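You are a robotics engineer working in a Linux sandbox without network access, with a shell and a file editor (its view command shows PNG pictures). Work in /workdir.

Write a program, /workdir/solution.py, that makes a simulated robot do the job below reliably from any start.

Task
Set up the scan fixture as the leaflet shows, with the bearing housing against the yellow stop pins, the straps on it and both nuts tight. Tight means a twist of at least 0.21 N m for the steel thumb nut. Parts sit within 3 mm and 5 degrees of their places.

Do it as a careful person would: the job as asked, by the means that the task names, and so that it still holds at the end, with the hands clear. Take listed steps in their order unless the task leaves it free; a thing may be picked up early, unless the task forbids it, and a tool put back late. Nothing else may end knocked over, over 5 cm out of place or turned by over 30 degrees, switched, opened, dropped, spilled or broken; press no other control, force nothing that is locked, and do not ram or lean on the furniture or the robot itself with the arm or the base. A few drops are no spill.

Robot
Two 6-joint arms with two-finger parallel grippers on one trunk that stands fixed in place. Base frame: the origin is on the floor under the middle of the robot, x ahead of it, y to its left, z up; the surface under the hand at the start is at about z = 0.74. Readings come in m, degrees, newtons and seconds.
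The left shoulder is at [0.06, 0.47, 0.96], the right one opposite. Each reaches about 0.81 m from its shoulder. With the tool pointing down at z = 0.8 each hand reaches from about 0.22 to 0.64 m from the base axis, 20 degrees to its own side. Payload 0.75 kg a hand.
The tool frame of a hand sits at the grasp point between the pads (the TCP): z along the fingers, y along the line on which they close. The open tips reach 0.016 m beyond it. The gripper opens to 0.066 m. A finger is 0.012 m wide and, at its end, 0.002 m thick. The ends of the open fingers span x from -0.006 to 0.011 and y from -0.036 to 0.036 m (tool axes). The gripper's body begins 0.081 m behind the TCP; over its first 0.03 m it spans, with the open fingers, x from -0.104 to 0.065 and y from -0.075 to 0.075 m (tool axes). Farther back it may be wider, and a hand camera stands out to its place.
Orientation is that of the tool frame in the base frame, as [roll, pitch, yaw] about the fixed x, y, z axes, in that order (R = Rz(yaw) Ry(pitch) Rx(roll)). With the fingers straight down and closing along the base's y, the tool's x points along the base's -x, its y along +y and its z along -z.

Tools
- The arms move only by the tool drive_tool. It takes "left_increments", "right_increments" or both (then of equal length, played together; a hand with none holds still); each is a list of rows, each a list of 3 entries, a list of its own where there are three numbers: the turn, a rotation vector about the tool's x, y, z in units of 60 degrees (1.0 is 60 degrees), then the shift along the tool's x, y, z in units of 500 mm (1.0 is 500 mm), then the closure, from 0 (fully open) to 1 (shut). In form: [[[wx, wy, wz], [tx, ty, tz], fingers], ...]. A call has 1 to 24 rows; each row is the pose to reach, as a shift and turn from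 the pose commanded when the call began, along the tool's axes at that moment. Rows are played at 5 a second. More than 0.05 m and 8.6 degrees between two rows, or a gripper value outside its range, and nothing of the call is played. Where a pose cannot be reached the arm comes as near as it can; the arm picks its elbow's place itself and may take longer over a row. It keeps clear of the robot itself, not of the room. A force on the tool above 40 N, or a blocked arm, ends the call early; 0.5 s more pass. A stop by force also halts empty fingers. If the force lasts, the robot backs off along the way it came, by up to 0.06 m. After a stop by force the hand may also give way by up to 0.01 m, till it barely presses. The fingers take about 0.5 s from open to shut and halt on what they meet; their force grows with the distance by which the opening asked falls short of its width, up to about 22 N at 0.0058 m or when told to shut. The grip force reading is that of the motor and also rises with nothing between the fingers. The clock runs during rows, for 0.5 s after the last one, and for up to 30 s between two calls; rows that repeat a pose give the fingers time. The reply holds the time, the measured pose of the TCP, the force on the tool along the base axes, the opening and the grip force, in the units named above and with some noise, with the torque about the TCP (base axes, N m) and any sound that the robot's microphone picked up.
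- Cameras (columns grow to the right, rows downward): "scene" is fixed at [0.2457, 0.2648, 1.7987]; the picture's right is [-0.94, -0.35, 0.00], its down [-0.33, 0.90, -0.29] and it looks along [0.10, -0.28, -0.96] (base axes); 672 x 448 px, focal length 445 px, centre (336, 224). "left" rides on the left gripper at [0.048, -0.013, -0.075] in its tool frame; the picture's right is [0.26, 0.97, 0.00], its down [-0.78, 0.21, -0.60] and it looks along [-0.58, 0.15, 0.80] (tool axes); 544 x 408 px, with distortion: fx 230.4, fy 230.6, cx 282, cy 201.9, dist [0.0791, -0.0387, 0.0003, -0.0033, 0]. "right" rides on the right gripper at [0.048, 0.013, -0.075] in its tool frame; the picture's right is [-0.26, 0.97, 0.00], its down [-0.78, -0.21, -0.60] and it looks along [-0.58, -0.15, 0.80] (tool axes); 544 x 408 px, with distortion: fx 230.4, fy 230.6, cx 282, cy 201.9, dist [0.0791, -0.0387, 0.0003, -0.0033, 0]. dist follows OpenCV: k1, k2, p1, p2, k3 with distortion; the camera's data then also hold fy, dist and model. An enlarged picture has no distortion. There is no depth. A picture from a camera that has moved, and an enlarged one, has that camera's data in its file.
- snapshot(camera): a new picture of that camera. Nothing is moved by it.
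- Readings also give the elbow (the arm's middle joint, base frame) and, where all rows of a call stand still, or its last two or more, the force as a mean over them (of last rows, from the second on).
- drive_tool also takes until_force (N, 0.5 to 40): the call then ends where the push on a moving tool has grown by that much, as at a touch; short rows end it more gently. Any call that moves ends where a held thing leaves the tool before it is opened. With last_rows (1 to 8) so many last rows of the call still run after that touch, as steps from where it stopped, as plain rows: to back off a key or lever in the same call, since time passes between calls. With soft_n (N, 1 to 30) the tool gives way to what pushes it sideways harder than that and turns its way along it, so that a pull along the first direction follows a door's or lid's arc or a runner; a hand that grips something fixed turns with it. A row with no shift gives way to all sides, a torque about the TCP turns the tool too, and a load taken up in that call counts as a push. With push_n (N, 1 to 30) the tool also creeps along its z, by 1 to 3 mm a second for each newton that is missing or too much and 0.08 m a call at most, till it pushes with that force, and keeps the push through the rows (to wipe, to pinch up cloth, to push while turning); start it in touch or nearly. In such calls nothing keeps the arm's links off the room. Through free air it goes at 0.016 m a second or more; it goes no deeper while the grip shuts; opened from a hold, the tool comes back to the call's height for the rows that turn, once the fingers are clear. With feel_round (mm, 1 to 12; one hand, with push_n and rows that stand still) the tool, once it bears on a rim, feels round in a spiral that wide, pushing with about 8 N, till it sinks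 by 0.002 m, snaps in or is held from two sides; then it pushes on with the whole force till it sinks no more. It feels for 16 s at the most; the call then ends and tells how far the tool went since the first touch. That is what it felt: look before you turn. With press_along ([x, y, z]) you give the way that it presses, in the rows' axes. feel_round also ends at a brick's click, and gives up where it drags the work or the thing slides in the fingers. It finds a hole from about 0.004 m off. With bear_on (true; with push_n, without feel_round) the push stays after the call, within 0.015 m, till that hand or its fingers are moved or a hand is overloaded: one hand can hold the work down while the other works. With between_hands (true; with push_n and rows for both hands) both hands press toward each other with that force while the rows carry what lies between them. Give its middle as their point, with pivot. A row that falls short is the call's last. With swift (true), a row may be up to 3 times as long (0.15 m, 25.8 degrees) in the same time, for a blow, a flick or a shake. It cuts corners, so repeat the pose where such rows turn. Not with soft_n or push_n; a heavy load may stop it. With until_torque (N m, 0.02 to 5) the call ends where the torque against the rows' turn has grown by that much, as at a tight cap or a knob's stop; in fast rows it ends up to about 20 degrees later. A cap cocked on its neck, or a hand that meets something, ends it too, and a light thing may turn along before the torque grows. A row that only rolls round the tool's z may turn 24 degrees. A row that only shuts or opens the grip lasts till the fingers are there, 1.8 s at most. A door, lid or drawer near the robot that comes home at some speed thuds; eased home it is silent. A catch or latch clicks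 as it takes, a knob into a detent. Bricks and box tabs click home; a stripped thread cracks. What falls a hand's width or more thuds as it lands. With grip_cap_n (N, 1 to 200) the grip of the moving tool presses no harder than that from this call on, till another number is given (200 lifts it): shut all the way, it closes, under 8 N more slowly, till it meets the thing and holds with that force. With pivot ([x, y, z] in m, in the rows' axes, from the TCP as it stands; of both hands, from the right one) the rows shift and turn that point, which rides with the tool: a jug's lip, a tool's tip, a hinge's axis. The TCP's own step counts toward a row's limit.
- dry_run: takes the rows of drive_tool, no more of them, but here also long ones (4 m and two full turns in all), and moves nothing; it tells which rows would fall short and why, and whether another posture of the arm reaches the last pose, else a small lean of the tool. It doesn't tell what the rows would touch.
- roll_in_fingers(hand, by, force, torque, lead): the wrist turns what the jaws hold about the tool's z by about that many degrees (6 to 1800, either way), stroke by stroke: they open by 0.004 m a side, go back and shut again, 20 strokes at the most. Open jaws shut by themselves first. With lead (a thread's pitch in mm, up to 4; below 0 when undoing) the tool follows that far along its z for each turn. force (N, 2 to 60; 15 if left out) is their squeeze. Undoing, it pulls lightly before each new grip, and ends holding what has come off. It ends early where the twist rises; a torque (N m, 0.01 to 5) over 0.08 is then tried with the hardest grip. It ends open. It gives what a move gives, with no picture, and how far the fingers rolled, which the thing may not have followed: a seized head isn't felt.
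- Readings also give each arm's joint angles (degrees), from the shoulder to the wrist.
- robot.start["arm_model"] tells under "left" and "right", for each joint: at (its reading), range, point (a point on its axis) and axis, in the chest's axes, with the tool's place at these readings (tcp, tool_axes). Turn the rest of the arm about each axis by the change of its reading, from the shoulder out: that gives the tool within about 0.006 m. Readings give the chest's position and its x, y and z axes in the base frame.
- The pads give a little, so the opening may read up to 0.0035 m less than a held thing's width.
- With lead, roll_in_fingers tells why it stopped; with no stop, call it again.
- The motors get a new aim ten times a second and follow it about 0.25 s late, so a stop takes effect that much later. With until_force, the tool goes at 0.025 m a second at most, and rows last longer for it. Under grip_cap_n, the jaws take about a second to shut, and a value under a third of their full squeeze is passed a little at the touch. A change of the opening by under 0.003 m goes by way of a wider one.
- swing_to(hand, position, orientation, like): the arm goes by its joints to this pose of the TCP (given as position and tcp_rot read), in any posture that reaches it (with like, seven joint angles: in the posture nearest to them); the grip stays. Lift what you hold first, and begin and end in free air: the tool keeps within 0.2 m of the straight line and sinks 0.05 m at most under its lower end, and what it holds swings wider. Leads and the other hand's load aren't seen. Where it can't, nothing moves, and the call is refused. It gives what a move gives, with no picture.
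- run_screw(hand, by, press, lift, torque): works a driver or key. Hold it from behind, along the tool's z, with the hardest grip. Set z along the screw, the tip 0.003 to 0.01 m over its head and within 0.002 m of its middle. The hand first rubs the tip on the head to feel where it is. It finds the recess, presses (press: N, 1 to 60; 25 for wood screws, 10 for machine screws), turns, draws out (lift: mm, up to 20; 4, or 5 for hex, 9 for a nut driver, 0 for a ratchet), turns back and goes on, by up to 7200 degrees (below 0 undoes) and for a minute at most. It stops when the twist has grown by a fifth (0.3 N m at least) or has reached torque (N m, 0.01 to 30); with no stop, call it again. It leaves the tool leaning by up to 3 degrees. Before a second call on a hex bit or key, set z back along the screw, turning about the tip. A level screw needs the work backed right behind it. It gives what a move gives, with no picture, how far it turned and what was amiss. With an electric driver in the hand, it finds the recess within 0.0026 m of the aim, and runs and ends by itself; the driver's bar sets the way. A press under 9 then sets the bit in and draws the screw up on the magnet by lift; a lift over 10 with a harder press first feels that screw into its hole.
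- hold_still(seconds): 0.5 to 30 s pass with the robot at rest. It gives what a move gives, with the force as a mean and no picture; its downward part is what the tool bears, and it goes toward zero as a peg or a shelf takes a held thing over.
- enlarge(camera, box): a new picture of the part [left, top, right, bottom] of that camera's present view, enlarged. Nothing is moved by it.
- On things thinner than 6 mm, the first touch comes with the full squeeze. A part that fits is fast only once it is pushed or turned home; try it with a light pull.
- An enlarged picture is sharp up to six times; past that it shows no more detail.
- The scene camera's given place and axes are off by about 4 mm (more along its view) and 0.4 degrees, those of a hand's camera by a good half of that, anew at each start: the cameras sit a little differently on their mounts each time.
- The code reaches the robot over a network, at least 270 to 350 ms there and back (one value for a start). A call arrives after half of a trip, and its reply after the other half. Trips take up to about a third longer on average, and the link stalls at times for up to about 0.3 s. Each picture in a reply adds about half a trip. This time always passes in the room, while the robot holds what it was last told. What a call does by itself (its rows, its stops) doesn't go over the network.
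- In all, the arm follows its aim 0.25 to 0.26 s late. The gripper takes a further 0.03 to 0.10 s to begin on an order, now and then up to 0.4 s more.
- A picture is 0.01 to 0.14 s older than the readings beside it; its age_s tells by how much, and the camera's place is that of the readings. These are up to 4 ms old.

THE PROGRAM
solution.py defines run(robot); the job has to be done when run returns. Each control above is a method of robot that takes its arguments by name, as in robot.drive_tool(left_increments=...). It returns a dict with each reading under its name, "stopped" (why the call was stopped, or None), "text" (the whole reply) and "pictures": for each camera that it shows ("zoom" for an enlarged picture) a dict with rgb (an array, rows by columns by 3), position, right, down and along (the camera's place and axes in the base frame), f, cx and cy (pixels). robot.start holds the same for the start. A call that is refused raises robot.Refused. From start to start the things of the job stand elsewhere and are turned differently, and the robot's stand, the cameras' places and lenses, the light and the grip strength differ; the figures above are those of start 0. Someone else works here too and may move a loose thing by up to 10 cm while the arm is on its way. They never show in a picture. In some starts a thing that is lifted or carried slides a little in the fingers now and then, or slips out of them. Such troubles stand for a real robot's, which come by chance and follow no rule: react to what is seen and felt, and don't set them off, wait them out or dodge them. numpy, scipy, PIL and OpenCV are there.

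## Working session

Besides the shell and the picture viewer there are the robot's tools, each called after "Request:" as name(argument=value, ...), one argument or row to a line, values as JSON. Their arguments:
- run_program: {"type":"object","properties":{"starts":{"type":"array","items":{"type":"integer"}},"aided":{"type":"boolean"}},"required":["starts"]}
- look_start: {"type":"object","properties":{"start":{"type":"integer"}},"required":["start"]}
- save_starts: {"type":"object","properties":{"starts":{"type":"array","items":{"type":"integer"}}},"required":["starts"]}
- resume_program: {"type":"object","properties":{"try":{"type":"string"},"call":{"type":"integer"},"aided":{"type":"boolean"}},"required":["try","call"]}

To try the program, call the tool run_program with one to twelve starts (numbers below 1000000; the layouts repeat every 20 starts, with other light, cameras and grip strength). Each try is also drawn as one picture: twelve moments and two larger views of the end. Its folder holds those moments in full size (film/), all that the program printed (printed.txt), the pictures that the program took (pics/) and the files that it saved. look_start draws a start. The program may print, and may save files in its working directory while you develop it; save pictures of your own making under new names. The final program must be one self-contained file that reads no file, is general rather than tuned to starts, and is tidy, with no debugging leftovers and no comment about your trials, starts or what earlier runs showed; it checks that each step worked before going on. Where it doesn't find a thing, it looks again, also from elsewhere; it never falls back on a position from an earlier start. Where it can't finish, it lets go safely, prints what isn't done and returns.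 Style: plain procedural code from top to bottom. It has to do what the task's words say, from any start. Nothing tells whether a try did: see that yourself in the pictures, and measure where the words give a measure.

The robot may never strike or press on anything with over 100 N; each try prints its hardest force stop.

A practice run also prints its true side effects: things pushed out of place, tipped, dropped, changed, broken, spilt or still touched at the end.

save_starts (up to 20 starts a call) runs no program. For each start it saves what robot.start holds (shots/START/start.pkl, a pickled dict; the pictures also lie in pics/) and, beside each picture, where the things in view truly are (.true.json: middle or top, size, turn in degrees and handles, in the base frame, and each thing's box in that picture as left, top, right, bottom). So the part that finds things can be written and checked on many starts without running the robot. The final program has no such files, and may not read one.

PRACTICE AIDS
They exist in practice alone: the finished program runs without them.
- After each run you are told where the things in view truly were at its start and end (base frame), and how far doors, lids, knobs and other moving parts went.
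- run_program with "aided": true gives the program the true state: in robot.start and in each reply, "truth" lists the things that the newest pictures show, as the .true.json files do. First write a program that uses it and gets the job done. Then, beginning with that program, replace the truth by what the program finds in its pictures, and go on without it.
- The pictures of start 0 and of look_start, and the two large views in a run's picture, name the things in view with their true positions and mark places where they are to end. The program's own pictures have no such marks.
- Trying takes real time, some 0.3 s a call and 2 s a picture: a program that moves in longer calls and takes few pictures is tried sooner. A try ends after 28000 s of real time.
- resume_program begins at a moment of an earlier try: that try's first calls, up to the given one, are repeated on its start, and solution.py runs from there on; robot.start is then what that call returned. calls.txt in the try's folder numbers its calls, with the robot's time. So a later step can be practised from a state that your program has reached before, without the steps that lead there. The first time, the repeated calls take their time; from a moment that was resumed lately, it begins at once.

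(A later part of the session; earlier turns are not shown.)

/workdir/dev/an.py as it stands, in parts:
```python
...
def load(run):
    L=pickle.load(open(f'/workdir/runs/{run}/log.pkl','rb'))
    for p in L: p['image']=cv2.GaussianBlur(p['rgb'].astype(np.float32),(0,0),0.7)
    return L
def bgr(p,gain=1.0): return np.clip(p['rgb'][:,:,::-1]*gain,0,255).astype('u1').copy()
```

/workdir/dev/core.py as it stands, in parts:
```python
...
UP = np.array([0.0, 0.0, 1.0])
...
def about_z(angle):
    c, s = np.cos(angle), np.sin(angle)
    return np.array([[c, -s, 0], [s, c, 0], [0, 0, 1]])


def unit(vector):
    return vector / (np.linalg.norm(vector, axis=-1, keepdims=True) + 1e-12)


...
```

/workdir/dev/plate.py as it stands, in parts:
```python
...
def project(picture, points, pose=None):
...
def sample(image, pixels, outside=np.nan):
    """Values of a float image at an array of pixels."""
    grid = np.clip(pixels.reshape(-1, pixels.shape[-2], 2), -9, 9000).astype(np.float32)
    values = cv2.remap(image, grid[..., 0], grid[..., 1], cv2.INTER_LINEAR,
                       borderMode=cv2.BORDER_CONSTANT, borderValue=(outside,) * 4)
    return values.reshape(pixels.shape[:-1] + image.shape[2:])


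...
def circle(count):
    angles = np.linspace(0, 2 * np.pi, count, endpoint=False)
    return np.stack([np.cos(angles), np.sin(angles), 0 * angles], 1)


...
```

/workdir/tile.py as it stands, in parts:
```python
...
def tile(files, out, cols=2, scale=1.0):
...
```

```bash
cd /workdir && cat dev/plate.py dev/trace.py dev/e3.py dev/an.py tile.py
```

```text
# ---------------------------------------------------------------- pictures

def given_pose(picture):
    u, _, v = np.linalg.svd(np.stack([picture['right'], picture['down'], picture['along']], 1))
    return np.array(picture['position'], float), u @ v


def project(picture, points, pose=None):
    place, axes = picture['pose'] if pose is None else pose
    local = (points - place) @ axes
    depth = np.maximum(local[..., 2], 1e-3)
    x, y = local[..., 0] / depth, local[..., 1] / depth
    if picture.get('dist') is not None:
        k1, k2, p1, p2, k3 = picture['dist']
        r2 = np.minimum(x * x + y * y, 2.6)
        grow = 1 + r2 * (k1 + r2 * (k2 + r2 * k3))
        x, y = (x * grow + 2 * p1 * x * y + p2 * (r2 + 2 * x * x), y * grow + 2 * p2 * x * y + p1 * (r2 + 2 * y * y))
    return np.stack([picture['cx'] - 0.5 + picture['f'] * x,
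                     picture['cy'] - 0.5 + picture.get('fy', picture['f']) * y], -1)


def sample(image, pixels, outside=np.nan):
    """Values of a float image at an array of pixels."""
    grid = np.clip(pixels.reshape(-1, pixels.shape[-2], 2), -9, 9000).astype(np.float32)
    values = cv2.remap(image, grid[..., 0], grid[..., 1], cv2.INTER_LINEAR,
                       borderMode=cv2.BORDER_CONSTANT, borderValue=(outside,) * 4)
    return values.reshape(pixels.shape[:-1] + image.shape[2:])


def level_grid(centre, half, step):
    """Points of a level plane round a centre."""
    x, y = np.meshgrid(np.arange(-half[0], half[0], step), np.arange(-half[1], half[1], step), indexing='ij')
    return centre + np.stack([x, y, 0 * x], -1)


def photograph(camera, box=None):
    robot = S['robot']
    reply = robot.snapshot(camera=camera) if box is None else robot.enlarge(camera=camera, box=box)
    picture = dict(reply['pictures'][camera if box is None else 'zoom'], camera=camera)
    picture['image'] = cv2.GaussianBlur(picture['rgb'].astype(np.float32), (0, 0), 0.7)
    picture['pose'] = given_pose(picture)
    if camera in SIDE:
        arm = S[camera]
        axes = picture['pose'][1] @ arm['mount'][1].T
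        picture['q'] = nominal_joints(camera, picture['pose'][0] - axes @ arm['mount'][0], axes)
        picture['pose'] = camera_pose(camera, picture['q'])
        picture['opening'] = arm['opening']
    trace_picture(picture)
    return picture


# ---------------------------------------------------------------- the plate

TABLE = 0.74
PLATE = np.array([0.56, 0.0, 0.755])
PITCH = 0.04
RINGS = {(-2, 3): 'white', (2, 3): 'white', (-2, -3): 'white', (2, -3): 'white', (2, 1): 'yellow', (2, -1): 'yellow',
         (1, 2): 'yellow', (1, 0): 'red', (-1, 1): 'red', (-1, -1): 'red'}
GRID = [(row, column) for row in range(-2, 3) for column in range(-3, 4)]
HOLES = PLATE + PITCH * np.c_[GRID, np.zeros(len(GRID))]
HOLE_MARKS = np.array([RINGS.get(cell, 'plain') for cell in GRID])
HOLE_RADIUS, RING_INNER, RING_OUTER = 0.0043, 0.0096, 0.0129


def circle(count):
    angles = np.linspace(0, 2 * np.pi, count, endpoint=False)
    return np.stack([np.cos(angles), np.sin(angles), 0 * angles], 1)


def disc(half, radius):
    y, x = np.mgrid[-half:half + 1, -half:half + 1]
    return np.clip(radius + 0.5 - np.hypot(x, y), 0, 1).astype(np.float32)


def shifted(pose, change):
    return pose[0] + change[:3], rot(change[3:6]) @ pose[1]


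def plate_marks(picture):
    """Rings and holes that the picture shows, as places in the plate's plane and their kinds."""
    grid = level_grid(PLATE, (0.17, 0.21), 0.001)
    top = sample(picture['image'], project(picture, grid), 0)
    light = np.log(top.max(2) + 12)
    band = disc(16, 12.3) - disc(16, 10.2) > 0.5
    places, kinds = [], []
    for template, least in ((disc(16, 13) - disc(16, 9.5) - 0.6 * disc(16, 4.3), 0.55), (-disc(9, 4.3), 0.7)):
        size = len(template)
        match = cv2.matchTemplate(light, template, cv2.TM_CCOEFF_NORMED)
        for i, j in np.argwhere((match > least) & (match >= cv2.dilate(match, np.ones((15, 15))))):
            place = grid[i + size // 2, j + size // 2]
            if light[i:i + size, j:j + size].std() < 0.05 or any(np.linalg.norm(place - p) < 0.012 for p in places):
                continue
            kind = 'plain'
            if size == len(band):
                red, green, blue = np.median(top[i:i + size, j:j + size][band], 0) + 1
                kind = 'white' if blue > 0.7 * red else 'yellow' if green > 0.55 * red else 'red'
            places.append(place)
            kinds.append(kind)
    return np.array(places), np.array(kinds)


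def match_plate(picture):
    """A rough camera pose from the plate's marks, for a camera that may be off by several degrees."""
    places, kinds = plate_marks(picture)
    if len(places) < 5:
        return None
    eye = picture['pose'][0]
    rays = unit(places - eye)
    unlike = np.where((kinds[:, None] == HOLE_MARKS) | (kinds[:, None] == 'plain'), 0, 1)
    weight = np.where(kinds == 'plain', 1, 2.5)

    def landing(change):
        way, start = rays @ rot(change[3:]).T, eye + change[:3]
        return start + way * ((PLATE[2] - start[2]) / np.minimum(way[:, 2], -0.02))[:, None]

    def gaps(change):
        return np.linalg.norm(landing(change)[:, None] - HOLES, axis=2) + unlike

    def merit(change, width):
        return weight @ np.exp(-(gaps(change).min(1) / width) ** 2)

    tries = []
    for i, j in np.argwhere((kinds[:, None] == HOLE_MARKS) & (kinds[:, None] != 'plain')):
        towards = unit(HOLES[j] - eye)
        swing = np.cross(rays[i], towards)
        if np.linalg.norm(swing) > 0.25:
            continue
        change = max((np.r_[0, 0, 0, rotvec(rot(towards * roll) @ rot(swing))]
                      for roll in np.radians(np.arange(-10.5, 11, 1.5))), key=lambda c: merit(c, 0.008))
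        for limit in (0.012, 0.008, 0.004):
            gap = gaps(change)
            near, partner = gap.min(1) < limit, HOLES[gap.argmin(1)]
            change = least_squares(
                lambda c: np.r_[(landing(c) - partner)[near, :2].ravel() / 0.001, c[:3] / 0.01, c[3:] / 0.08],
                change, loss='soft_l1', max_nfev=8).x
        tries.append((merit(change, 0.003), change))
    best = max(tries, key=lambda t: t[0], default=(0, None))
    return shifted(picture['pose'], best[1]) if best[0] > 8 else None


def fit_plate(picture, pose):
    """Fits the camera pose to the edges of the rings and holes. Returns the pose and its root information."""
    around = circle(24)
    rims = [(hole, kind) for hole, mark in zip(HOLES, HOLE_MARKS) for kind in range(1 if mark == 'plain' else 3)]
    kind = np.repeat([k for _, k in rims], len(around))
    outward = np.tile(around, (len(rims), 1))
    centres = np.repeat([hole for hole, _ in rims], len(around), 0)
    radius = np.array([HOLE_RADIUS, RING_INNER, RING_OUTER])
    sign = np.array([1, 1, -1])[kind]
    light = np.where(picture['hidden'], np.nan, picture['image'].max(2)) if 'hidden' in picture else picture['image'].max(2)
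    steps = np.linspace(-1, 1, 17)
    change = np.zeros(9)

    def rim_pixels(c, push=0.0):
        return project(picture, centres + outward * (radius + c[6:])[kind][:, None] + push, shifted(pose, c))

    for reach in (0.002, 0.0012, 0.001):
        pixels = rim_pixels(change)
        normal = unit(rim_pixels(change, np.cross(UP, outward) * 1e-4) - pixels)[:, ::-1] * [1, -1]
        span = (normal * (rim_pixels(change, outward * reach) - pixels)).sum(1)
        across = normal * (np.sign(span) * np.maximum(np.abs(span), 1.5))[:, None]
        profile = sample(light, pixels[:, None] + across[:, None] * steps[:, None])
        slope = np.nan_to_num((profile[:, 2:] - profile[:, :-2]) * sign[:, None])
        contrast = np.nan_to_num(sign * (profile[:, -2:].mean(1) - profile[:, :2].mean(1)) / (profile.mean(1) + 10))
        good = (slope.argmax(1) % 14 > 0) & (contrast > 0.2)
        if good.sum() < 60:
            return None
        peak = np.maximum(slope - 0.5 * slope.max(1, keepdims=True), 0) + 1e-9
        edges = pixels + across * (peak @ steps[1:-1] / peak.sum(1))[:, None]
        fit = least_squares(
            lambda c: np.r_[((rim_pixels(c) - edges) * normal).sum(1)[good], c[:3] / 0.02, c[3:6] / 0.05, c[6:] / 0.002],
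            change, loss='cauchy', f_scale=0.3, x_scale=np.repeat([0.001, 0.01, 0.001], 3), max_nfev=12)
        change = fit.x
    if (np.abs(fit.fun) < 0.5).sum() < max(80, 0.5 * good.sum()):
        return None
    spread = np.linalg.inv(fit.jac.T @ fit.jac)[:6, :6] * 0.5 ** 2 + np.diag(np.repeat([0.0002, 0.0005], 3) ** 2)
    return shifted(pose, change), np.linalg.cholesky(np.linalg.inv(spread)).T


def pose_gap(first, second):
    return np.r_[first[0] - second[0], cv2.Rodrigues(first[1] @ second[1].T)[0].ravel()]


def learn_from_plate(picture, rough=False):
    """Adds a hand picture of the plate to the arm's calibration, and gives the picture its measured pose."""
    hand, arm = picture['camera'], S[picture['camera']]
    start = match_plate(picture) if rough else picture['pose']
    fit = fit_plate(picture, start) if start else None
    if fit is None:
        return False
    trace('plate', hand, pose_gap(fit[0], picture['pose']) * np.repeat([1000, 57.3], 3))
    arm['views'].append((picture['q'], gravity_torques(hand, picture['q'])) + fit)

    def misses(errors):
        return np.concatenate([weight @ pose_gap(camera_pose(hand, q, errors, torques), pose)
                               for q, torques, pose, weight in arm['views']] + [errors / ERROR_PRIOR])

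    arm['errors'] = least_squares(misses, arm['errors'], x_scale=ERROR_PRIOR, max_nfev=6).x
    picture['pose'] = fit[0]
    return True


import pickle
LOG = []
np.set_printoptions(precision=2, suppress=True, linewidth=200)
def trace(*a):
    print('%6.1f' % S['reply']['t'], *a)
def trace_picture(p):
    LOG.append({k: v for k, v in p.items() if k not in ('image', 'hidden')})
    LOG[-1]['t'] = S['reply']['t']; LOG[-1]['tag'] = S.get('tag')
    if p['camera'] in SIDE: LOG[-1]['arm'] = {k: S[p['camera']].get(k) for k in ('errors', 'mount', 'seen_mount', 'held')}
def save_log():
    pickle.dump(LOG, open('log.pkl', 'wb'))
def lean_for(hand, p, heading, least=0):
    for lean in np.radians(np.arange(least, 60, 1.0)):
        if np.linalg.norm(p - tool_axes(heading, lean)[:, 2] * HAND - shoulder(hand)) < 0.595: return lean
def run(robot):
    try: main(robot)
    finally: save_log()
def main(robot):
    begin(robot)
    truth = robot.start['truth']
    for h in SIDE:
        synchronise(h)
        move(h, (np.array([0.3, 0.42 * SIDE[h], 1.0]), tool_axes(0, 0)))
    for h in SIDE:
        s = SIDE[h]
        S['tag'] = 'cal'
        for x, y, z, da, lean in ((0.44, 0.12, 0.92, 0, 0), (0.50, 0.12, 0.89, -25, 3), (0.54, 0.03, 0.88, 0, 32), (0.60, 0.12, 0.88, -10, 28), (0.42, 0.03, 0.88, 40, 10), (0.45, 0.28, 0.90, -30, 10)):
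            p = np.array([x, y * s, z]); R = tool_axes(bearing(h, p) + np.radians(da) * s, np.radians(lean))
            move(h, (p, R)); trace('arrive', (tool_pose(h)[0] - p) * 1000)
            learn_from_plate(photograph(h), True)
        print(np.degrees(S[h]['errors'][:6]), S[h]['errors'][6:19] * 1000, np.degrees(S[h]['errors'][19:]))
        S['tag'] = 'finger'
        move(h, (np.array([0.33, 0.42 * s, 0.92]), tool_axes(0.5*s, 0)), (np.array([0.30, 0.55 * s, 0.80]), tool_axes(0.5*s, 0)))
        for w in (0.066, 0.05, 0.036, 0.024, 0.015, 0.0):
            set_opening(h, w); trace('open', w, S[h]['opening']); photograph(h)
            photograph(h, [180, 90, 384, 243])
        set_opening(h, 0.066)
        move(h, (np.array([0.33, 0.42 * s, 0.92]), tool_axes(0, 0)))
        done = set()
        if h == 'right':
            truth.append(dict(name='nut', centre=[0.542, -0.297, 0.746], foot_top_z=[0.74, 0.752]))
        for t in truth:
            c = np.array(t['centre'])
            if c[1] * s < 0 or t['name'] in done: continue
            done.add(t['name']); S['tag'] = t['name']
            for da, lean, up in ((0, 0, 0.04), (30, 30, 0.03), (-30, 25, 0.05)):
                p = np.r_[c[:2], max(t['foot_top_z'][1] + up, 0.835)]
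                hd = bearing(h, p) + np.radians(da)
                R = tool_axes(hd, lean_for(h, p, hd, lean))
                p = p - np.array([np.cos(hd), np.sin(hd), 0]) * 0.03
                move(h, (tool_pose(h)[0] + [0, 0, 0.03], tool_pose(h)[1]), (p + [0, 0, 0.03], R), (p, R)); trace('arrive', (tool_pose(h)[0] - p) * 1000)
                pic = photograph(h)
                u, v = project(pic, c); w = 140 if 'housing' in t['name'] else 70
                u = np.clip(u, w, 544 - w); v = np.clip(v, w * .75, 408 - w * .75)
                photograph(h, [u - w, v - w * .75, u + w, v + w * .75])
        if h == 'right':
            S['tag'] = 'stud'
            for da, lean in ((0, 3), (30, 30), (-30, 25)):
                c = np.array([0.52, -0.1, 0.80]); p = c + [0, 0, 0.055]; hd = bearing(h, p) + np.radians(da)
                p = p - np.array([np.cos(hd), np.sin(hd), 0]) * 0.03; R = tool_axes(hd, lean_for(h, p, hd, lean))
                move(h, (p + [0, 0, 0.03], R), (p, R))
                pic = photograph(h); learn_from_plate(pic)
                u, v = project(pic, c); w = 100
                u = np.clip(u, w, 544 - w); v = np.clip(v, w * .75, 408 - w * .75)
                photograph(h, [u - w, v - w * .75, u + w, v + w * .75])
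        move(h, (tool_pose(h)[0] + [0, 0, 0.06], tool_pose(h)[1]), (np.array([0.3, 0.42 * SIDE[h], 1.0]), tool_axes(0, 0)))
import sys, pickle, numpy as np, cv2
sys.path.insert(0,'/workdir')
from tile import tile
np.set_printoptions(precision=2,suppress=True,linewidth=190)
def load(run):
    L=pickle.load(open(f'/workdir/runs/{run}/log.pkl','rb'))
    for p in L: p['image']=cv2.GaussianBlur(p['rgb'].astype(np.float32),(0,0),0.7)
    return L
def bgr(p,gain=1.0): return np.clip(p['rgb'][:,:,::-1]*gain,0,255).astype('u1').copy()
import sys, cv2, numpy as np
def tile(files, out, cols=2, scale=1.0):
    ims=[cv2.imread(f) if isinstance(f,str) else f for f in files]
    h=max(i.shape[0] for i in ims); w=max(i.shape[1] for i in ims)
    pad=[]
    for i,f in zip(ims,files):
        c=np.zeros((h,w,3),np.uint8); c[:i.shape[0],:i.shape[1]]=i
        if isinstance(f,str): cv2.putText(c,f.split('/')[-1][:-4],(3,14),0,0.5,(0,255,255),1)
        pad.append(c)
    while len(pad)%cols: pad.append(np.zeros((h,w,3),np.uint8))
    im=np.vstack([np.hstack(pad[i:i+cols]) for i in range(0,len(pad),cols)])
    if scale!=1: im=cv2.resize(im,None,fx=scale,fy=scale,interpolation=cv2.INTER_AREA if scale<1 else cv2.INTER_CUBIC)
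    cv2.imwrite(out,im)
if __name__=='__main__':
    tile(sys.argv[4:], sys.argv[1], int(sys.argv[2]), float(sys.argv[3]))
```

View /workdir/start0/pics/000_scene.png

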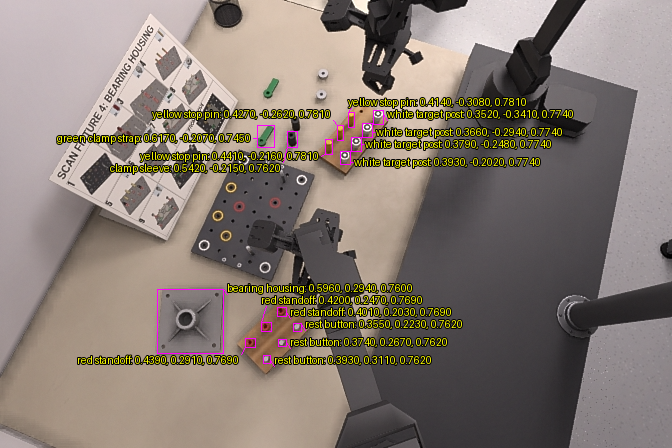

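```bash
cd /workdir && cat > /tmp/a.py <<'E'
import sys; sys.path.insert(0,'/workdir/dev')
from an import *
L=load('008_start6')
for i,p in enumerate(L): print(i,p['camera'],p['tag'],'zoom' if p.get('dist') is None else 'full', round(p['f']), p['rgb'].shape, np.round(p['pose'][0],3), round(p['opening'],4))
E
python /tmp/a.py; cat runs/008_start6/printed.txt | head -80; ls shots/6/pics
```

```text
0 left cal full 230 (408, 544, 3) [0.4  0.14 1.  ] 0.0658
1 left cal full 230 (408, 544, 3) [0.47 0.16 0.97] 0.0658
2 left cal full 230 (408, 544, 3) [0.47 0.07 0.92] 0.0658
3 left cal full 230 (408, 544, 3) [0.54 0.17 0.93] 0.0658
4 left cal full 230 (408, 544, 3) [0.36 0.03 0.95] 0.0658
5 left cal full 230 (408, 544, 3) [0.41 0.32 0.97] 0.0658
6 left finger full 230 (408, 544, 3) [0.27 0.52 0.88] 0.0658
7 left finger zoom 623 (410, 544, 3) [0.27 0.52 0.88] 0.0658
8 left finger full 230 (408, 544, 3) [0.27 0.52 0.87] 0.0499
9 left finger zoom 623 (410, 544, 3) [0.27 0.52 0.87] 0.0499
10 left finger full 230 (408, 544, 3) [0.27 0.52 0.87] 0.036
11 left finger zoom 623 (410, 544, 3) [0.27 0.52 0.87] 0.036
12 left finger full 230 (408, 544, 3) [0.27 0.52 0.87] 0.0239
13 left finger zoom 623 (410, 544, 3) [0.27 0.52 0.87] 0.0239
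14 left finger full 230 (408, 544, 3) [0.27 0.52 0.87] 0.0148
15 left finger zoom 623 (410, 544, 3) [0.27 0.52 0.87] 0.0148
16 left finger full 230 (408, 544, 3) [0.27 0.52 0.87] 0.0
17 left finger zoom 623 (410, 544, 3) [0.27 0.52 0.87] 0.0
18 left red standoff full 230 (408, 544, 3) [0.38 0.34 0.91] 0.0656
19 left red standoff zoom 903 (410, 544, 3) [0.38 0.34 0.91] 0.0656
20 left red standoff full 230 (408, 544, 3) [0.36 0.29 0.88] 0.0656
21 left red standoff zoom 903 (410, 544, 3) [0.36 0.29 0.88] 0.0656
22 left red standoff full 230 (408, 544, 3) [0.38 0.4  0.89] 0.0656
23 left red standoff zoom 903 (410, 544, 3) [0.38 0.4  0.89] 0.0656
24 left rest button full 230 (408, 544, 3) [0.34 0.32 0.91] 0.0656
25 left rest button zoom 903 (410, 544, 3) [0.34 0.32 0.91] 0.0656
26 left rest button full 230 (408, 544, 3) [0.31 0.28 0.88] 0.0656
27 left rest button zoom 904 (410, 544, 3) [0.31 0.28 0.88] 0.0656
28 left rest button full 230 (408, 544, 3) [0.35 0.38 0.88] 0.0656
29 left rest button zoom 903 (410, 544, 3) [0.35 0.38 0.88] 0.0656
30 left bearing housing full 230 (408, 544, 3) [0.55 0.26 0.9 ] 0.0656
31 left bearing housing zoom 459 (410, 544, 3) [0.55 0.26 0.9 ] 0.0656
32 left bearing housing full 230 (408, 544, 3) [0.54 0.21 0.88] 0.0656
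33 left bearing housing zoom 458 (410, 544, 3) [0.54 0.21 0.88] 0.0656
34 left bearing housing full 230 (408, 544, 3) [0.57 0.31 0.88] 0.0656
35 left bearing housing zoom 458 (410, 544, 3) [0.57 0.31 0.88] 0.0656
36 right cal full 230 (408, 544, 3) [ 0.4  -0.14  1.  ] 0.0658
37 right cal full 230 (408, 544, 3) [ 0.47 -0.16  0.96] 0.0658
38 right cal full 230 (408, 544, 3) [ 0.47 -0.07  0.92] 0.0658
39 right cal full 230 (408, 544, 3) [ 0.54 -0.17  0.93] 0.0658
40 right cal full 230 (408, 544, 3) [ 0.36 -0.03  0.95] 0.0658
41 right cal full 230 (408, 544, 3) [ 0.41 -0.32  0.97] 0.0658
42 right finger full 230 (408, 544, 3) [ 0.26 -0.52  0.88] 0.0658
43 right finger zoom 623 (410, 544, 3) [ 0.26 -0.52  0.88] 0.0658
44 right finger full 230 (408, 544, 3) [ 0.26 -0.52  0.88] 0.05
45 right finger zoom 623 (410, 544, 3) [ 0.26 -0.52  0.88] 0.05
46 right finger full 230 (408, 544, 3) [ 0.26 -0.52  0.88] 0.036
47 right finger zoom 623 (410, 544, 3) [ 0.26 -0.52  0.88] 0.036
48 right finger full 230 (408, 544, 3) [ 0.26 -0.52  0.88] 0.0241
49 right finger zoom 623 (410, 544, 3) [ 0.26 -0.52  0.88] 0.0241
50 right finger full 230 (408, 544, 3) [ 0.26 -0.52  0.88] 0.0151
51 right finger zoom 623 (410, 544, 3) [ 0.26 -0.52  0.88] 0.0151
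52 right finger full 230 (408, 544, 3) [ 0.27 -0.52  0.88] 0.0001
53 right finger zoom 623 (410, 544, 3) [ 0.27 -0.52  0.88] 0.0001
54 right yellow stop pin full 230 (408, 544, 3) [ 0.37 -0.26  0.93] 0.0658
55 right yellow stop pin zoom 901 (410, 544, 3) [ 0.37 -0.26  0.93] 0.0658
56 right yellow stop pin full 230 (408, 544, 3) [ 0.38 -0.31  0.89] 0.0658
57 right yellow stop pin zoom 903 (410, 544, 3) [ 0.38 -0.31  0.89] 0.0658
58 right yellow stop pin full 230 (408, 544, 3) [ 0.34 -0.22  0.91] 0.0658
59 right yellow stop pin zoom 904 (410, 544, 3) [ 0.34 -0.22  0.91] 0.0658
60 right white target post full 230 (408, 544, 3) [ 0.32 -0.27  0.92] 0.0658
61 right white target post zoom 902 (410, 544, 3) [ 0.32 -0.27  0.92] 0.0658
62 right white target post full 230 (408, 544, 3) [ 0.34 -0.33  0.88] 0.0658
63 right white target post zoom 903 (410, 544, 3) [ 0.34 -0.33  0.88] 0.0658
64 right white target post full 230 (408, 544, 3) [ 0.29 -0.23  0.9 ] 0.0658
65 right white target post zoom 903 (410, 544, 3) [ 0.29 -0.23  0.9 ] 0.0658
66 right clamp sleeve full 230 (408, 544, 3) [ 0.52 -0.21  0.9 ] 0.0658
67 right clamp sleeve zoom 901 (410, 544, 3) [ 0.52 -0.21  0.9 ] 0.0658
68 right clamp sleeve full 230 (408, 544, 3) [ 0.54 -0.27  0.88] 0.0658
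69 right clamp sleeve zoom 904 (410, 544, 3) [ 0.54 -0.27  0.88] 0.0658
70 right clamp sleeve full 230 (408, 544, 3) [ 0.5  -0.17  0.88] 0.0658
71 right clamp sleeve zoom 903 (410, 544, 3) [ 0.5  -0.17  0.88] 0.0658
72 right green clamp strap full 230 (408, 544, 3) [ 0.58 -0.24  0.89] 0.0658
73 right green clamp strap zoom 904 (410, 544, 3) [ 0.58 -0.24  0.89] 0.0658
74 right green clamp strap full 230 (408, 544, 3) [ 0.6  -0.29  0.88] 0.0658
75 right green clamp strap zoom 906 (410, 544, 3) [ 0.6  -0.29  0.88] 0.0658
76 right green clamp strap full 230 (408, 544, 3) [ 0.57 -0.19  0.88] 0.0658
77 right green clamp strap zoom 905 (410, 544, 3) [ 0.57 -0.19  0.88] 0.0658
78 right nut full 230 (408, 544, 3) [ 0.46 -0.31  0.91] 0.0658
79 right nut zoom 901 (410, 544, 3) [ 0.46 -0.31  0.91] 0.0658
80 right nut full 230 (408, 544, 3) [ 0.46 -0.37  0.88] 0.0658
81 right nut zoom 908 (410, 544, 3) [ 0.46 -0.37  0.88] 0.0658
82 right nut full 230 (408, 544, 3) [ 0.44 -0.27  0.88] 0.0658
83 right nut zoom 905 (410, 544, 3) [ 0.44 -0.27  0.88] 0.0658
84 right stud full 230 (408, 544, 3) [ 0.45 -0.14  0.93] 0.0658
85 right stud zoom 635 (410, 544, 3) [ 0.45 -0.14  0.93] 0.0658
86 right stud full 230 (408, 544, 3) [ 0.47 -0.2   0.9 ] 0.0658
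87 right stud zoom 635 (410, 544, 3) [ 0.47 -0.2   0.9 ] 0.0658
88 right stud full 230 (408, 544, 3) [ 0.41 -0.11  0.9 ] 0.0658
89 right stud zoom 635 (410, 544, 3) [ 0.41 -0.11  0.9 ] 0.0658
  12.8 arrive [-0.79  1.22  3.5 ]
  12.8 plate left [ 5.56  5.64  5.23  1.88  2.16 -2.88]
  15.4 arrive [ 0.38 -0.79  2.63]
  15.4 plate left [-0.55  1.25 -0.48 -0.03 -0.14  0.06]
  18.5 arrive [-0.68 -0.42 -0.18]
  18.5 plate left [-1.71  0.57 -1.61 -0.16  0.1  -0.1 ]
  21.3 arrive [0.56 1.31 0.18]
  21.3 plate left [-0.19 -0.37  0.09 -0.07 -0.07  0.  ]
  24.6 arrive [-2.91 -1.84  2.27]
  24.6 plate left [ 0.42 -0.02 -0.23  0.04  0.04  0.01]
  28.3 arrive [-0.63  0.62  0.92]
  28.3 plate left [ 1.09 -0.07  0.07 -0.04  0.16 -0.05]
[-0.09  0.37  0.16  0.18  2.53 -2.98] [11.44 -1.35  0.86  1.17 -1.61  2.12 -1.8  -4.9  -1.86 -0.89  0.23 -0.92 -0.58] [-0.01 -0.02 -0.02 -0.07]
  35.4 open 0.066 0.0658
  37.9 open 0.05 0.0499
  40.5 open 0.036 0.036
  42.9 open 0.024 0.0239
  45.4 open 0.015 0.0148
  48.0 open 0.0 0.0
  56.6 arrive [1.16 0.23 1.17]
  61.1 arrive [ 1.63 -0.49  1.18]
  65.9 arrive [-0.29  0.18  1.47]
  70.0 arrive [ 0.24 -0.93  1.13]
  74.3 arrive [-1.    0.93  0.63]
  79.2 arrive [ 2.04 -0.07  1.12]
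  83.8 arrive [-0.81  1.73 -0.32]
  88.1 arrive [-0.3  -1.61 -0.24]
  92.9 arrive [-0.87 -0.08  0.54]
 102.0 arrive [-0.96 -1.48  2.5 ]
 102.0 plate right [ 2.18 -0.31  1.07  1.36  0.17 -1.07]
 104.8 arrive [ 0.03 -0.42  2.29]
 104.8 plate right [ 0.03  0.   -0.48  0.07  0.05  0.04]
 108.0 arrive [-0.5   1.57 -1.05]
 108.0 plate right [-0.34  0.17 -0.53 -0.   -0.11  0.03]
 110.7 arrive [ 0.66 -2.01  1.58]
 110.7 plate right [-0.1   0.1  -0.53 -0.05  0.04  0.03]
 114.1 arrive [-1.79  2.05  0.24]
 114.1 plate right [ 0.07  0.14  0.51  0.03  0.02 -0.02]
 117.9 arrive [ 0.02 -0.53  1.24]
 117.9 plate right [-0.3   0.22  0.02 -0.11  0.08 -0.01]
[-0.26 -0.04  0.03  0.83 -0.57  0.64] [ 1.31  0.29 -0.71  2.11  3.08  0.8  -1.01 -1.09 -1.22 -2.9   0.1  -0.13 -0.33] [-0.01 -0.01  0.08 -0.05]
 125.0 open 0.066 0.0658
 127.4 open 0.05 0.05
 129.8 open 0.036 0.036
 132.3 open 0.024 0.0241
 134.8 open 0.015 0.0151
 137.3 open 0.0 0.0001
 146.1 arrive [ 1.04 -0.14  1.59]
 150.6 arrive [-1.39  0.09 -0.08]
 155.6 arrive [ 1.2  -1.39  2.1 ]
 159.8 arrive [ 0.92 -0.05  1.54]
 164.4 arrive [-1.49  1.48  1.11]
 169.2 arrive [-1.14  1.61  0.45]
 174.1 arrive [-0.37  0.18 -0.57]
 178.4 arrive [-1.56 -0.47  0.23]
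 183.3 arrive [ 0.65 -0.24  0.19]
 187.1 arrive [ 1.04 -3.6  -0.93]
 191.2 arrive [-0.82 -0.53 -0.78]
 196.1 arrive [-0.15 -1.22  0.36]
 200.5 arrive [0.08 0.29 1.38]
 204.9 arrive [0.08 1.05 1.61]
 209.9 arrive [ 0.63 -0.59  0.57]
 214.1 plate right [-0.1  -0.05 -0.1   0.01  0.03  0.  ]
 218.1 plate right [-0.09  0.21  0.07 -0.01 -0.    0.  ]
 222.6 plate right [-0.41  0.09 -0.15 -0.01 -0.11 -0.  ]
000_left.json
000_left.png
000_left.true.json
000_right.json
000_right.png
000_right.true.json
000_scene.json
000_scene.png
000_scene.true.json
```

```bash
cd /workdir && cat > /tmp/a.py <<'E'
import sys; sys.path.insert(0,'/workdir/dev')
from an import *
L=load('008_start6')
tile([bgr(L[i],1.2)[::-1,::-1].copy() for i in (21,27,57,63,69,75,81,87,33)],'/tmp/t.png',3,0.9)
E
python /tmp/a.py; cat shots/6/pics/000_scene.true.json | head -c 1500
```

```text
{"time_s": 0.0, "things": [{"name": "red standoff", "centre": [0.459, 0.324, 0.769], "size": [0.018, 0.018, 0.037], "yaw": -58.0, "tilt": 0, "foot_top_z": [0.75, 0.787], "box": [140, 238, 154, 250]}, {"name": "rest button", "centre": [0.417, 0.298, 0.762], "size": [0.016, 0.016, 0.021], "yaw": -58.0, "tilt": 0, "foot_top_z": [0.752, 0.773], "box": [157, 262, 167, 272]}, {"name": "yellow stop pin", "centre": [0.444, -0.223, 0.781], "size": [0.015, 0.015, 0.063], "yaw": -76.0, "tilt": 0, "foot_top_z": [0.75, 0.813], "box": [435, 242, 448, 254]}, {"name": "red standoff", "centre": [0.484, 0.284, 0.769], "size": [0.018, 0.018, 0.037], "yaw": -58.0, "tilt": 0, "foot_top_z": [0.75, 0.787], "box": [163, 225, 176, 236]}, {"name": "rest button", "centre": [0.442, 0.257, 0.762], "size": [0.016, 0.016, 0.021], "yaw": -58.0, "tilt": 0, "foot_top_z": [0.752, 0.773], "box": [179, 249, 189, 258]}, {"name": "yellow stop pin", "centre": [0.455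, -0.27, 0.781], "size": [0.015, 0.015, 0.063], "yaw": -76.0, "tilt": 0, "foot_top_z": [0.75, 0.813], "box": [460, 235, 474, 248]}, {"name": "red standoff", "centre": [0.51, 0.243, 0.769], "size": [0.018, 0.018, 0.037], "yaw": -58.0, "tilt": 0, "foot_top_z": [0.75, 0.787], "box": [186, 211, 198, 223]}, {"name": "rest button", "centre": [0.467, 0.216, 0.762], "size": [0.016, 0.016, 0.021], "yaw": -58.0, "tilt": 0, "foot_top_z": [0.752, 0.773], "box": [201, 235, 211, 244]}, {"name": "yellow stop pin", "centre": [0.467, -0.316, 0.781], "size": [0.015, 0.015
```

View /tmp/t.png

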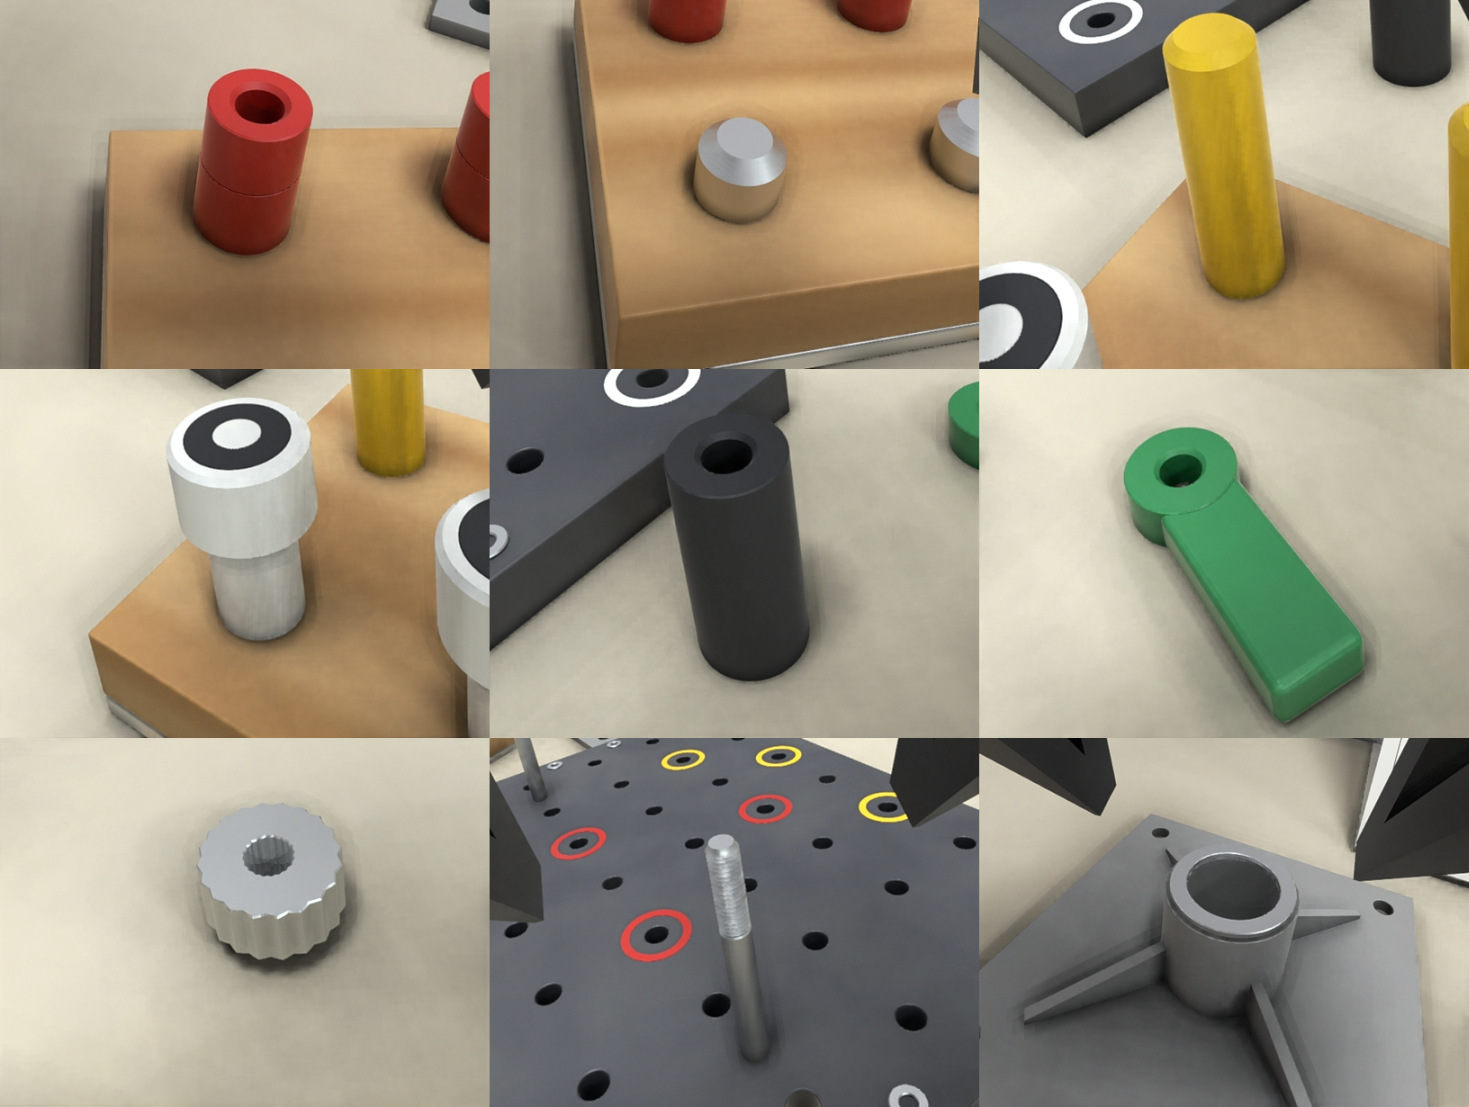

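```bash
cd /workdir && cat > dev/shapes.py <<'E'


# ---------------------------------------------------------------- the shapes of the parts

def shape(outer, bore=(), marks=(), box=None):
    """A turned body from (radius, height) pairs in mm, over the face on which it sits, with a block (two corners)."""
    outer, bore, marks = (np.reshape(pairs, (-1, 2)) / 1000 for pairs in (outer, bore, marks))
    return dict(outer=outer, bore=bore, marks=marks, box=None if box is None else np.array(box) / 1000,
                radius=outer[:, 0].max(), foot=outer[0, 1], top=outer[-1, 1])


SHAPES = {
    'standoff': shape([(3, -10), (4, -9), (4, 0), (9, 0), (9, 27)], [(4.3, 17), (4.3, 25.5), (5.8, 27)]),
    'button': shape([(3, -8), (4, -7), (4, 0), (8, 0), (8, 9), (5, 13)]),
    'pin': shape([(3, -10), (4, -9), (4, 0), (7.5, 0), (7.5, 51), (5.5, 53)]),
    'post': shape([(3, -10), (4, -9), (4, 0), (8, 0), (8, 22), (12, 22), (12, 38), (11, 39)], marks=[(4, 39), (9, 39)]),
    'sleeve': shape([(11, 0), (11, 44)], [(4.3, 0), (4.3, 42.5), (5.8, 44)]),
    'strap': shape([(12, 0), (12, 10)], [(4.3, 0), (4.3, 8.5), (5.8, 10)], box=[(8, -9, 0), (50, 9, 10)]),
    'nut': shape([(12, 0), (12, 12)], [(4.3, 0), (4.3, 12)]),
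    'housing': shape([(22.5, 5), (22.5, 40)], [(16, 0), (16, 40)], box=[(-72, -72, 0), (72, 72, 5)]),
    'stud': shape([(4, 0), (4, 69), (3, 70)]),
}


def inside(form, points, skin=0.0002):
    """Which points, given in the shape's own frame, lie within it."""
    radius, height = np.hypot(points[..., 0], points[..., 1]), points[..., 2]
    within = radius < np.interp(height, *form['outer'].T[::-1], left=0, right=0) - skin
    if form['box'] is not None:
        within |= ((points > form['box'][0] + skin) & (points < form['box'][1] - skin)).all(-1)
    if len(form['bore']):
        within &= radius > np.interp(height, *form['bore'].T[::-1], left=0) + skin
    return within


def outline(form, eye):
    """Points on the edges and contours of a shape for an eye in its own frame, and the edges' directions there."""
    points, ways = [], []

    def stroke(start, end):
        count = int(np.clip(np.linalg.norm(end - start) / 0.0015, 1, 30))
        points.append(start + (end - start) * ((np.arange(count) + 0.5) / count)[:, None])
        ways.append(np.tile(unit(end - start), (count, 1)))

    for radius, height in np.vstack([form['outer'], form['bore'][1:], form['marks']]):
        around = circle(int(np.clip(radius * 4000, 12, 48)))
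        points.append(around * radius + UP * height)
        ways.append(np.cross(UP, around))
    for (low_radius, low), (high_radius, high) in zip(form['outer'], form['outer'][1:]):
        reach = low_radius + (high_radius - low_radius) * (eye[2] - low) / max(high - low, 1e-6)
        if high - low > 0.002 and abs(reach) < np.hypot(*eye[:2]):
            for sign in (-1, 1):
                out = about_z(np.arctan2(eye[1], eye[0]) + sign * np.arccos(reach / np.hypot(*eye[:2])))[:, 0]
                stroke(out * low_radius + UP * low, out * high_radius + UP * high)
    if form['box'] is not None:
        for corner in np.ndindex(2, 2, 2):
            for step in np.eye(3, dtype=int)[np.array(corner) == 0]:
                stroke(form['box'][corner, range(3)], form['box'][corner + step, range(3)])
    return np.vstack(points), np.vstack(ways)
E
cat > /tmp/m.py <<'E'
import sys; sys.path.insert(0,'/workdir/dev')
from an import *
for f in ('core','plate','shapes'): exec(open(f'/workdir/dev/{f}.py').read())
L=load('008_start6')
RAY=np.r_[0.0006,0.001,0.0015,np.arange(0.002,0.06,0.0015)]
def vis(form,pts,eye,floor):
    rays=pts[:,None]+unit(eye-pts)[:,None]*RAY[:,None]
    return ~inside(form,rays).any(1)&(pts[:,2]>floor-1e-4)
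def draw(p,form,place,axes,floor=0,scale=1):
    im=bgr(p,1.2); eye=(p['pose'][0]-place)@axes
    pts,w=outline(form,eye); v=vis(form,pts,eye,floor)
    for u in project(p,place+pts[v]@axes.T): cv2.circle(im,tuple(int(x*16) for x in u),16,(255,0,255),-1,cv2.LINE_AA,4)
    return im[::-1,::-1].copy()
def edges(p,px,n,reach):
    st=np.linspace(-1,1,25)
    prof=sample(np.sqrt(p['image']+4),px[:,None]+n[:,None]*reach*st[:,None])
    sl=np.nan_to_num(np.linalg.norm(prof[:,2:]-prof[:,:-2],axis=2))/(reach/6)
    k=(sl*np.exp(-st[1:-1]**2)).argmax(1); i=np.arange(len(k)); kk=np.clip(k,1,21)
    for _ in range(2): kk=np.clip(kk+(sl[i,kk+1]>sl[i,kk])*1-(sl[i,kk-1]>sl[i,kk])*1,1,21)
    a,b,c=sl[i,kk-1],sl[i,kk],sl[i,kk+1]
    ok=(b>=a)&(b>=c)&(b>0.12)
    off=st[1:-1][kk]+0.5*(a-c)/(a-2*b+c-1e-9)/12
    return px+n*reach*off[:,None],ok
def measure(views,make,par,place,yaw=0.0,sig=None,reaches=(20,14,10,7,5,4,3,3),zs=0.5):
    par=np.array(par,float); x=np.r_[np.array(place)*1000,yaw,np.zeros(3*len(views)),par]; x0=x.copy(); nv=len(views)
    sig=np.r_[5,5,zs,10,[0.4]*3*nv,np.full(len(par),2.0) if sig is None else sig]
    def pts(x,i,p):
        form=make(*x[4+3*nv:]); pl=(x[:3]+x[4+3*i:7+3*i])/1000; ax=about_z(np.radians(x[3])); eye=(p['pose'][0]-pl)@ax
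        a,w=outline(form,eye); return form,a,w,pl,ax,eye
    for reach in reaches:
        data=[]
        for i,p in enumerate(views):
            form,a,w,pl,ax,eye=pts(x,i,p); v=vis(form,a,eye,0)
            px=project(p,pl+a@ax.T); n=unit(project(p,pl+(a+w*1e-4)@ax.T)-px)[:,::-1]*[1,-1]
            e,ok=edges(p,px,n,reach); data.append((e,n,ok&v))
        def res(x):
            out=[]
            for i,(p,(e,n,ok)) in enumerate(zip(views,data)):
                form,a,w,pl,ax,eye=pts(x,i,p)
                if len(a)!=len(e): out.append(np.zeros(ok.sum())); continue
                out.append(((project(p,pl+a@ax.T)-e)*n).sum(1)[ok])
            return np.concatenate(out)
        s=max(reach/6,0.5)
        for it in range(4):
            r=res(x); J=np.stack([(res(x+d*1e-4)-r)/1e-4 for d in np.eye(len(x))],1); J[:,np.abs(J).max(0)>200]=0
            w=1/(1+(r/s)**2)/1.5**2
            x=x-np.linalg.solve(J.T@(J*w[:,None])+np.diag(sig**-2.),J.T@(r*w)+(x-x0)/sig**2)
    print('place',x[:4],'shifts',x[4:4+3*nv],'\n   par',x[4+3*nv:],'inl',(np.abs(res(x))<1).mean().round(2))
    return [draw(p,*[pts(x,i,p)[k] for k in (0,3,4)]) for i,p in enumerate(views)]
E
sed -i 's/count = int(np.clip(np.linalg.norm(end - start) \/ 0.0015, 1, 30))/count = 12/; s/around = circle(int(np.clip(radius \* 4000, 12, 48)))/around = circle(36)/' dev/shapes.py
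cat > /tmp/a.py <<'E'
exec(open('/tmp/m.py').read())
V=lambda *i:[L[k] for k in i]
ims=[]
print('standoff'); ims+=measure(V(19,21,23),lambda r,h,b,c,d:shape([(r,0),(r,h)],[(b,10),(b,h-d),(c,h)]),[9,27,4.3,5.8,1.5],(0.459,0.324,0.76))
print('button'); ims+=measure(V(25,27,29),lambda r,h,b,c:shape([(r,0),(r,c),(b,h)]),[8,13,5,9],(0.417,0.298,0.76))
print('pin'); ims+=measure(V(55,57,59),lambda r,h,b,c:shape([(r,0),(r,h-c),(b,h)]),[7.5,53,6,1.5],(0.444,-0.223,0.76))
import json
T=json.load(open('/workdir/shots/6/pics/000_scene.true.json'))['things']
for t in T: print(t['name'],t['centre'],t['yaw'],end='; ')
tile(ims,'/tmp/t.png',3,0.9)
E
python /tmp/a.py
```

```text
standoff
place [461.02 324.15 760.22   1.85] shifts [-0.28  0.25 -0.11  0.12 -0.02  0.15  0.17 -0.22  0.1 ] 
   par [ 8.91 24.8   4.21  4.21  0.04] inl 0.85
button
place [418.73 297.72 760.2   -1.92] shifts [-0.1   0.2  -0.04  0.14 -0.03  0.14 -0.03 -0.17  0.03] 
   par [ 7.98 11.72  5.01  8.63] inl 0.93
pin
place [ 445.89 -223.03  760.15   -0.09] shifts [-0.06  0.06 -0.02  0.11  0.12  0.27 -0.04 -0.18 -0.15] 
   par [ 7.69 49.65  7.7   0.02] inl 0.91
red standoff [0.459, 0.324, 0.769] -58.0; rest button [0.417, 0.298, 0.762] -58.0; yellow stop pin [0.444, -0.223, 0.781] -76.0; red standoff [0.484, 0.284, 0.769] -58.0; rest button [0.442, 0.257, 0.762] -58.0; yellow stop pin [0.455, -0.27, 0.781] -76.0; red standoff [0.51, 0.243, 0.769] -58.0; rest button [0.467, 0.216, 0.762] -58.0; yellow stop pin [0.467, -0.316, 0.781] -76.0; white target post [0.395, -0.235, 0.774] -76.0; white target post [0.407, -0.282, 0.774] -76.0; white target post [0.418, -0.328, 0.774] -76.0; white target post [0.43, -0.375, 0.774] -76.0; bearing housing [0.643, 0.239, 0.76] -88.0; clamp sleeve [0.606, -0.183, 0.762] -97.0; green clamp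 strap [0.676, -0.212, 0.745] -112.0; 
```

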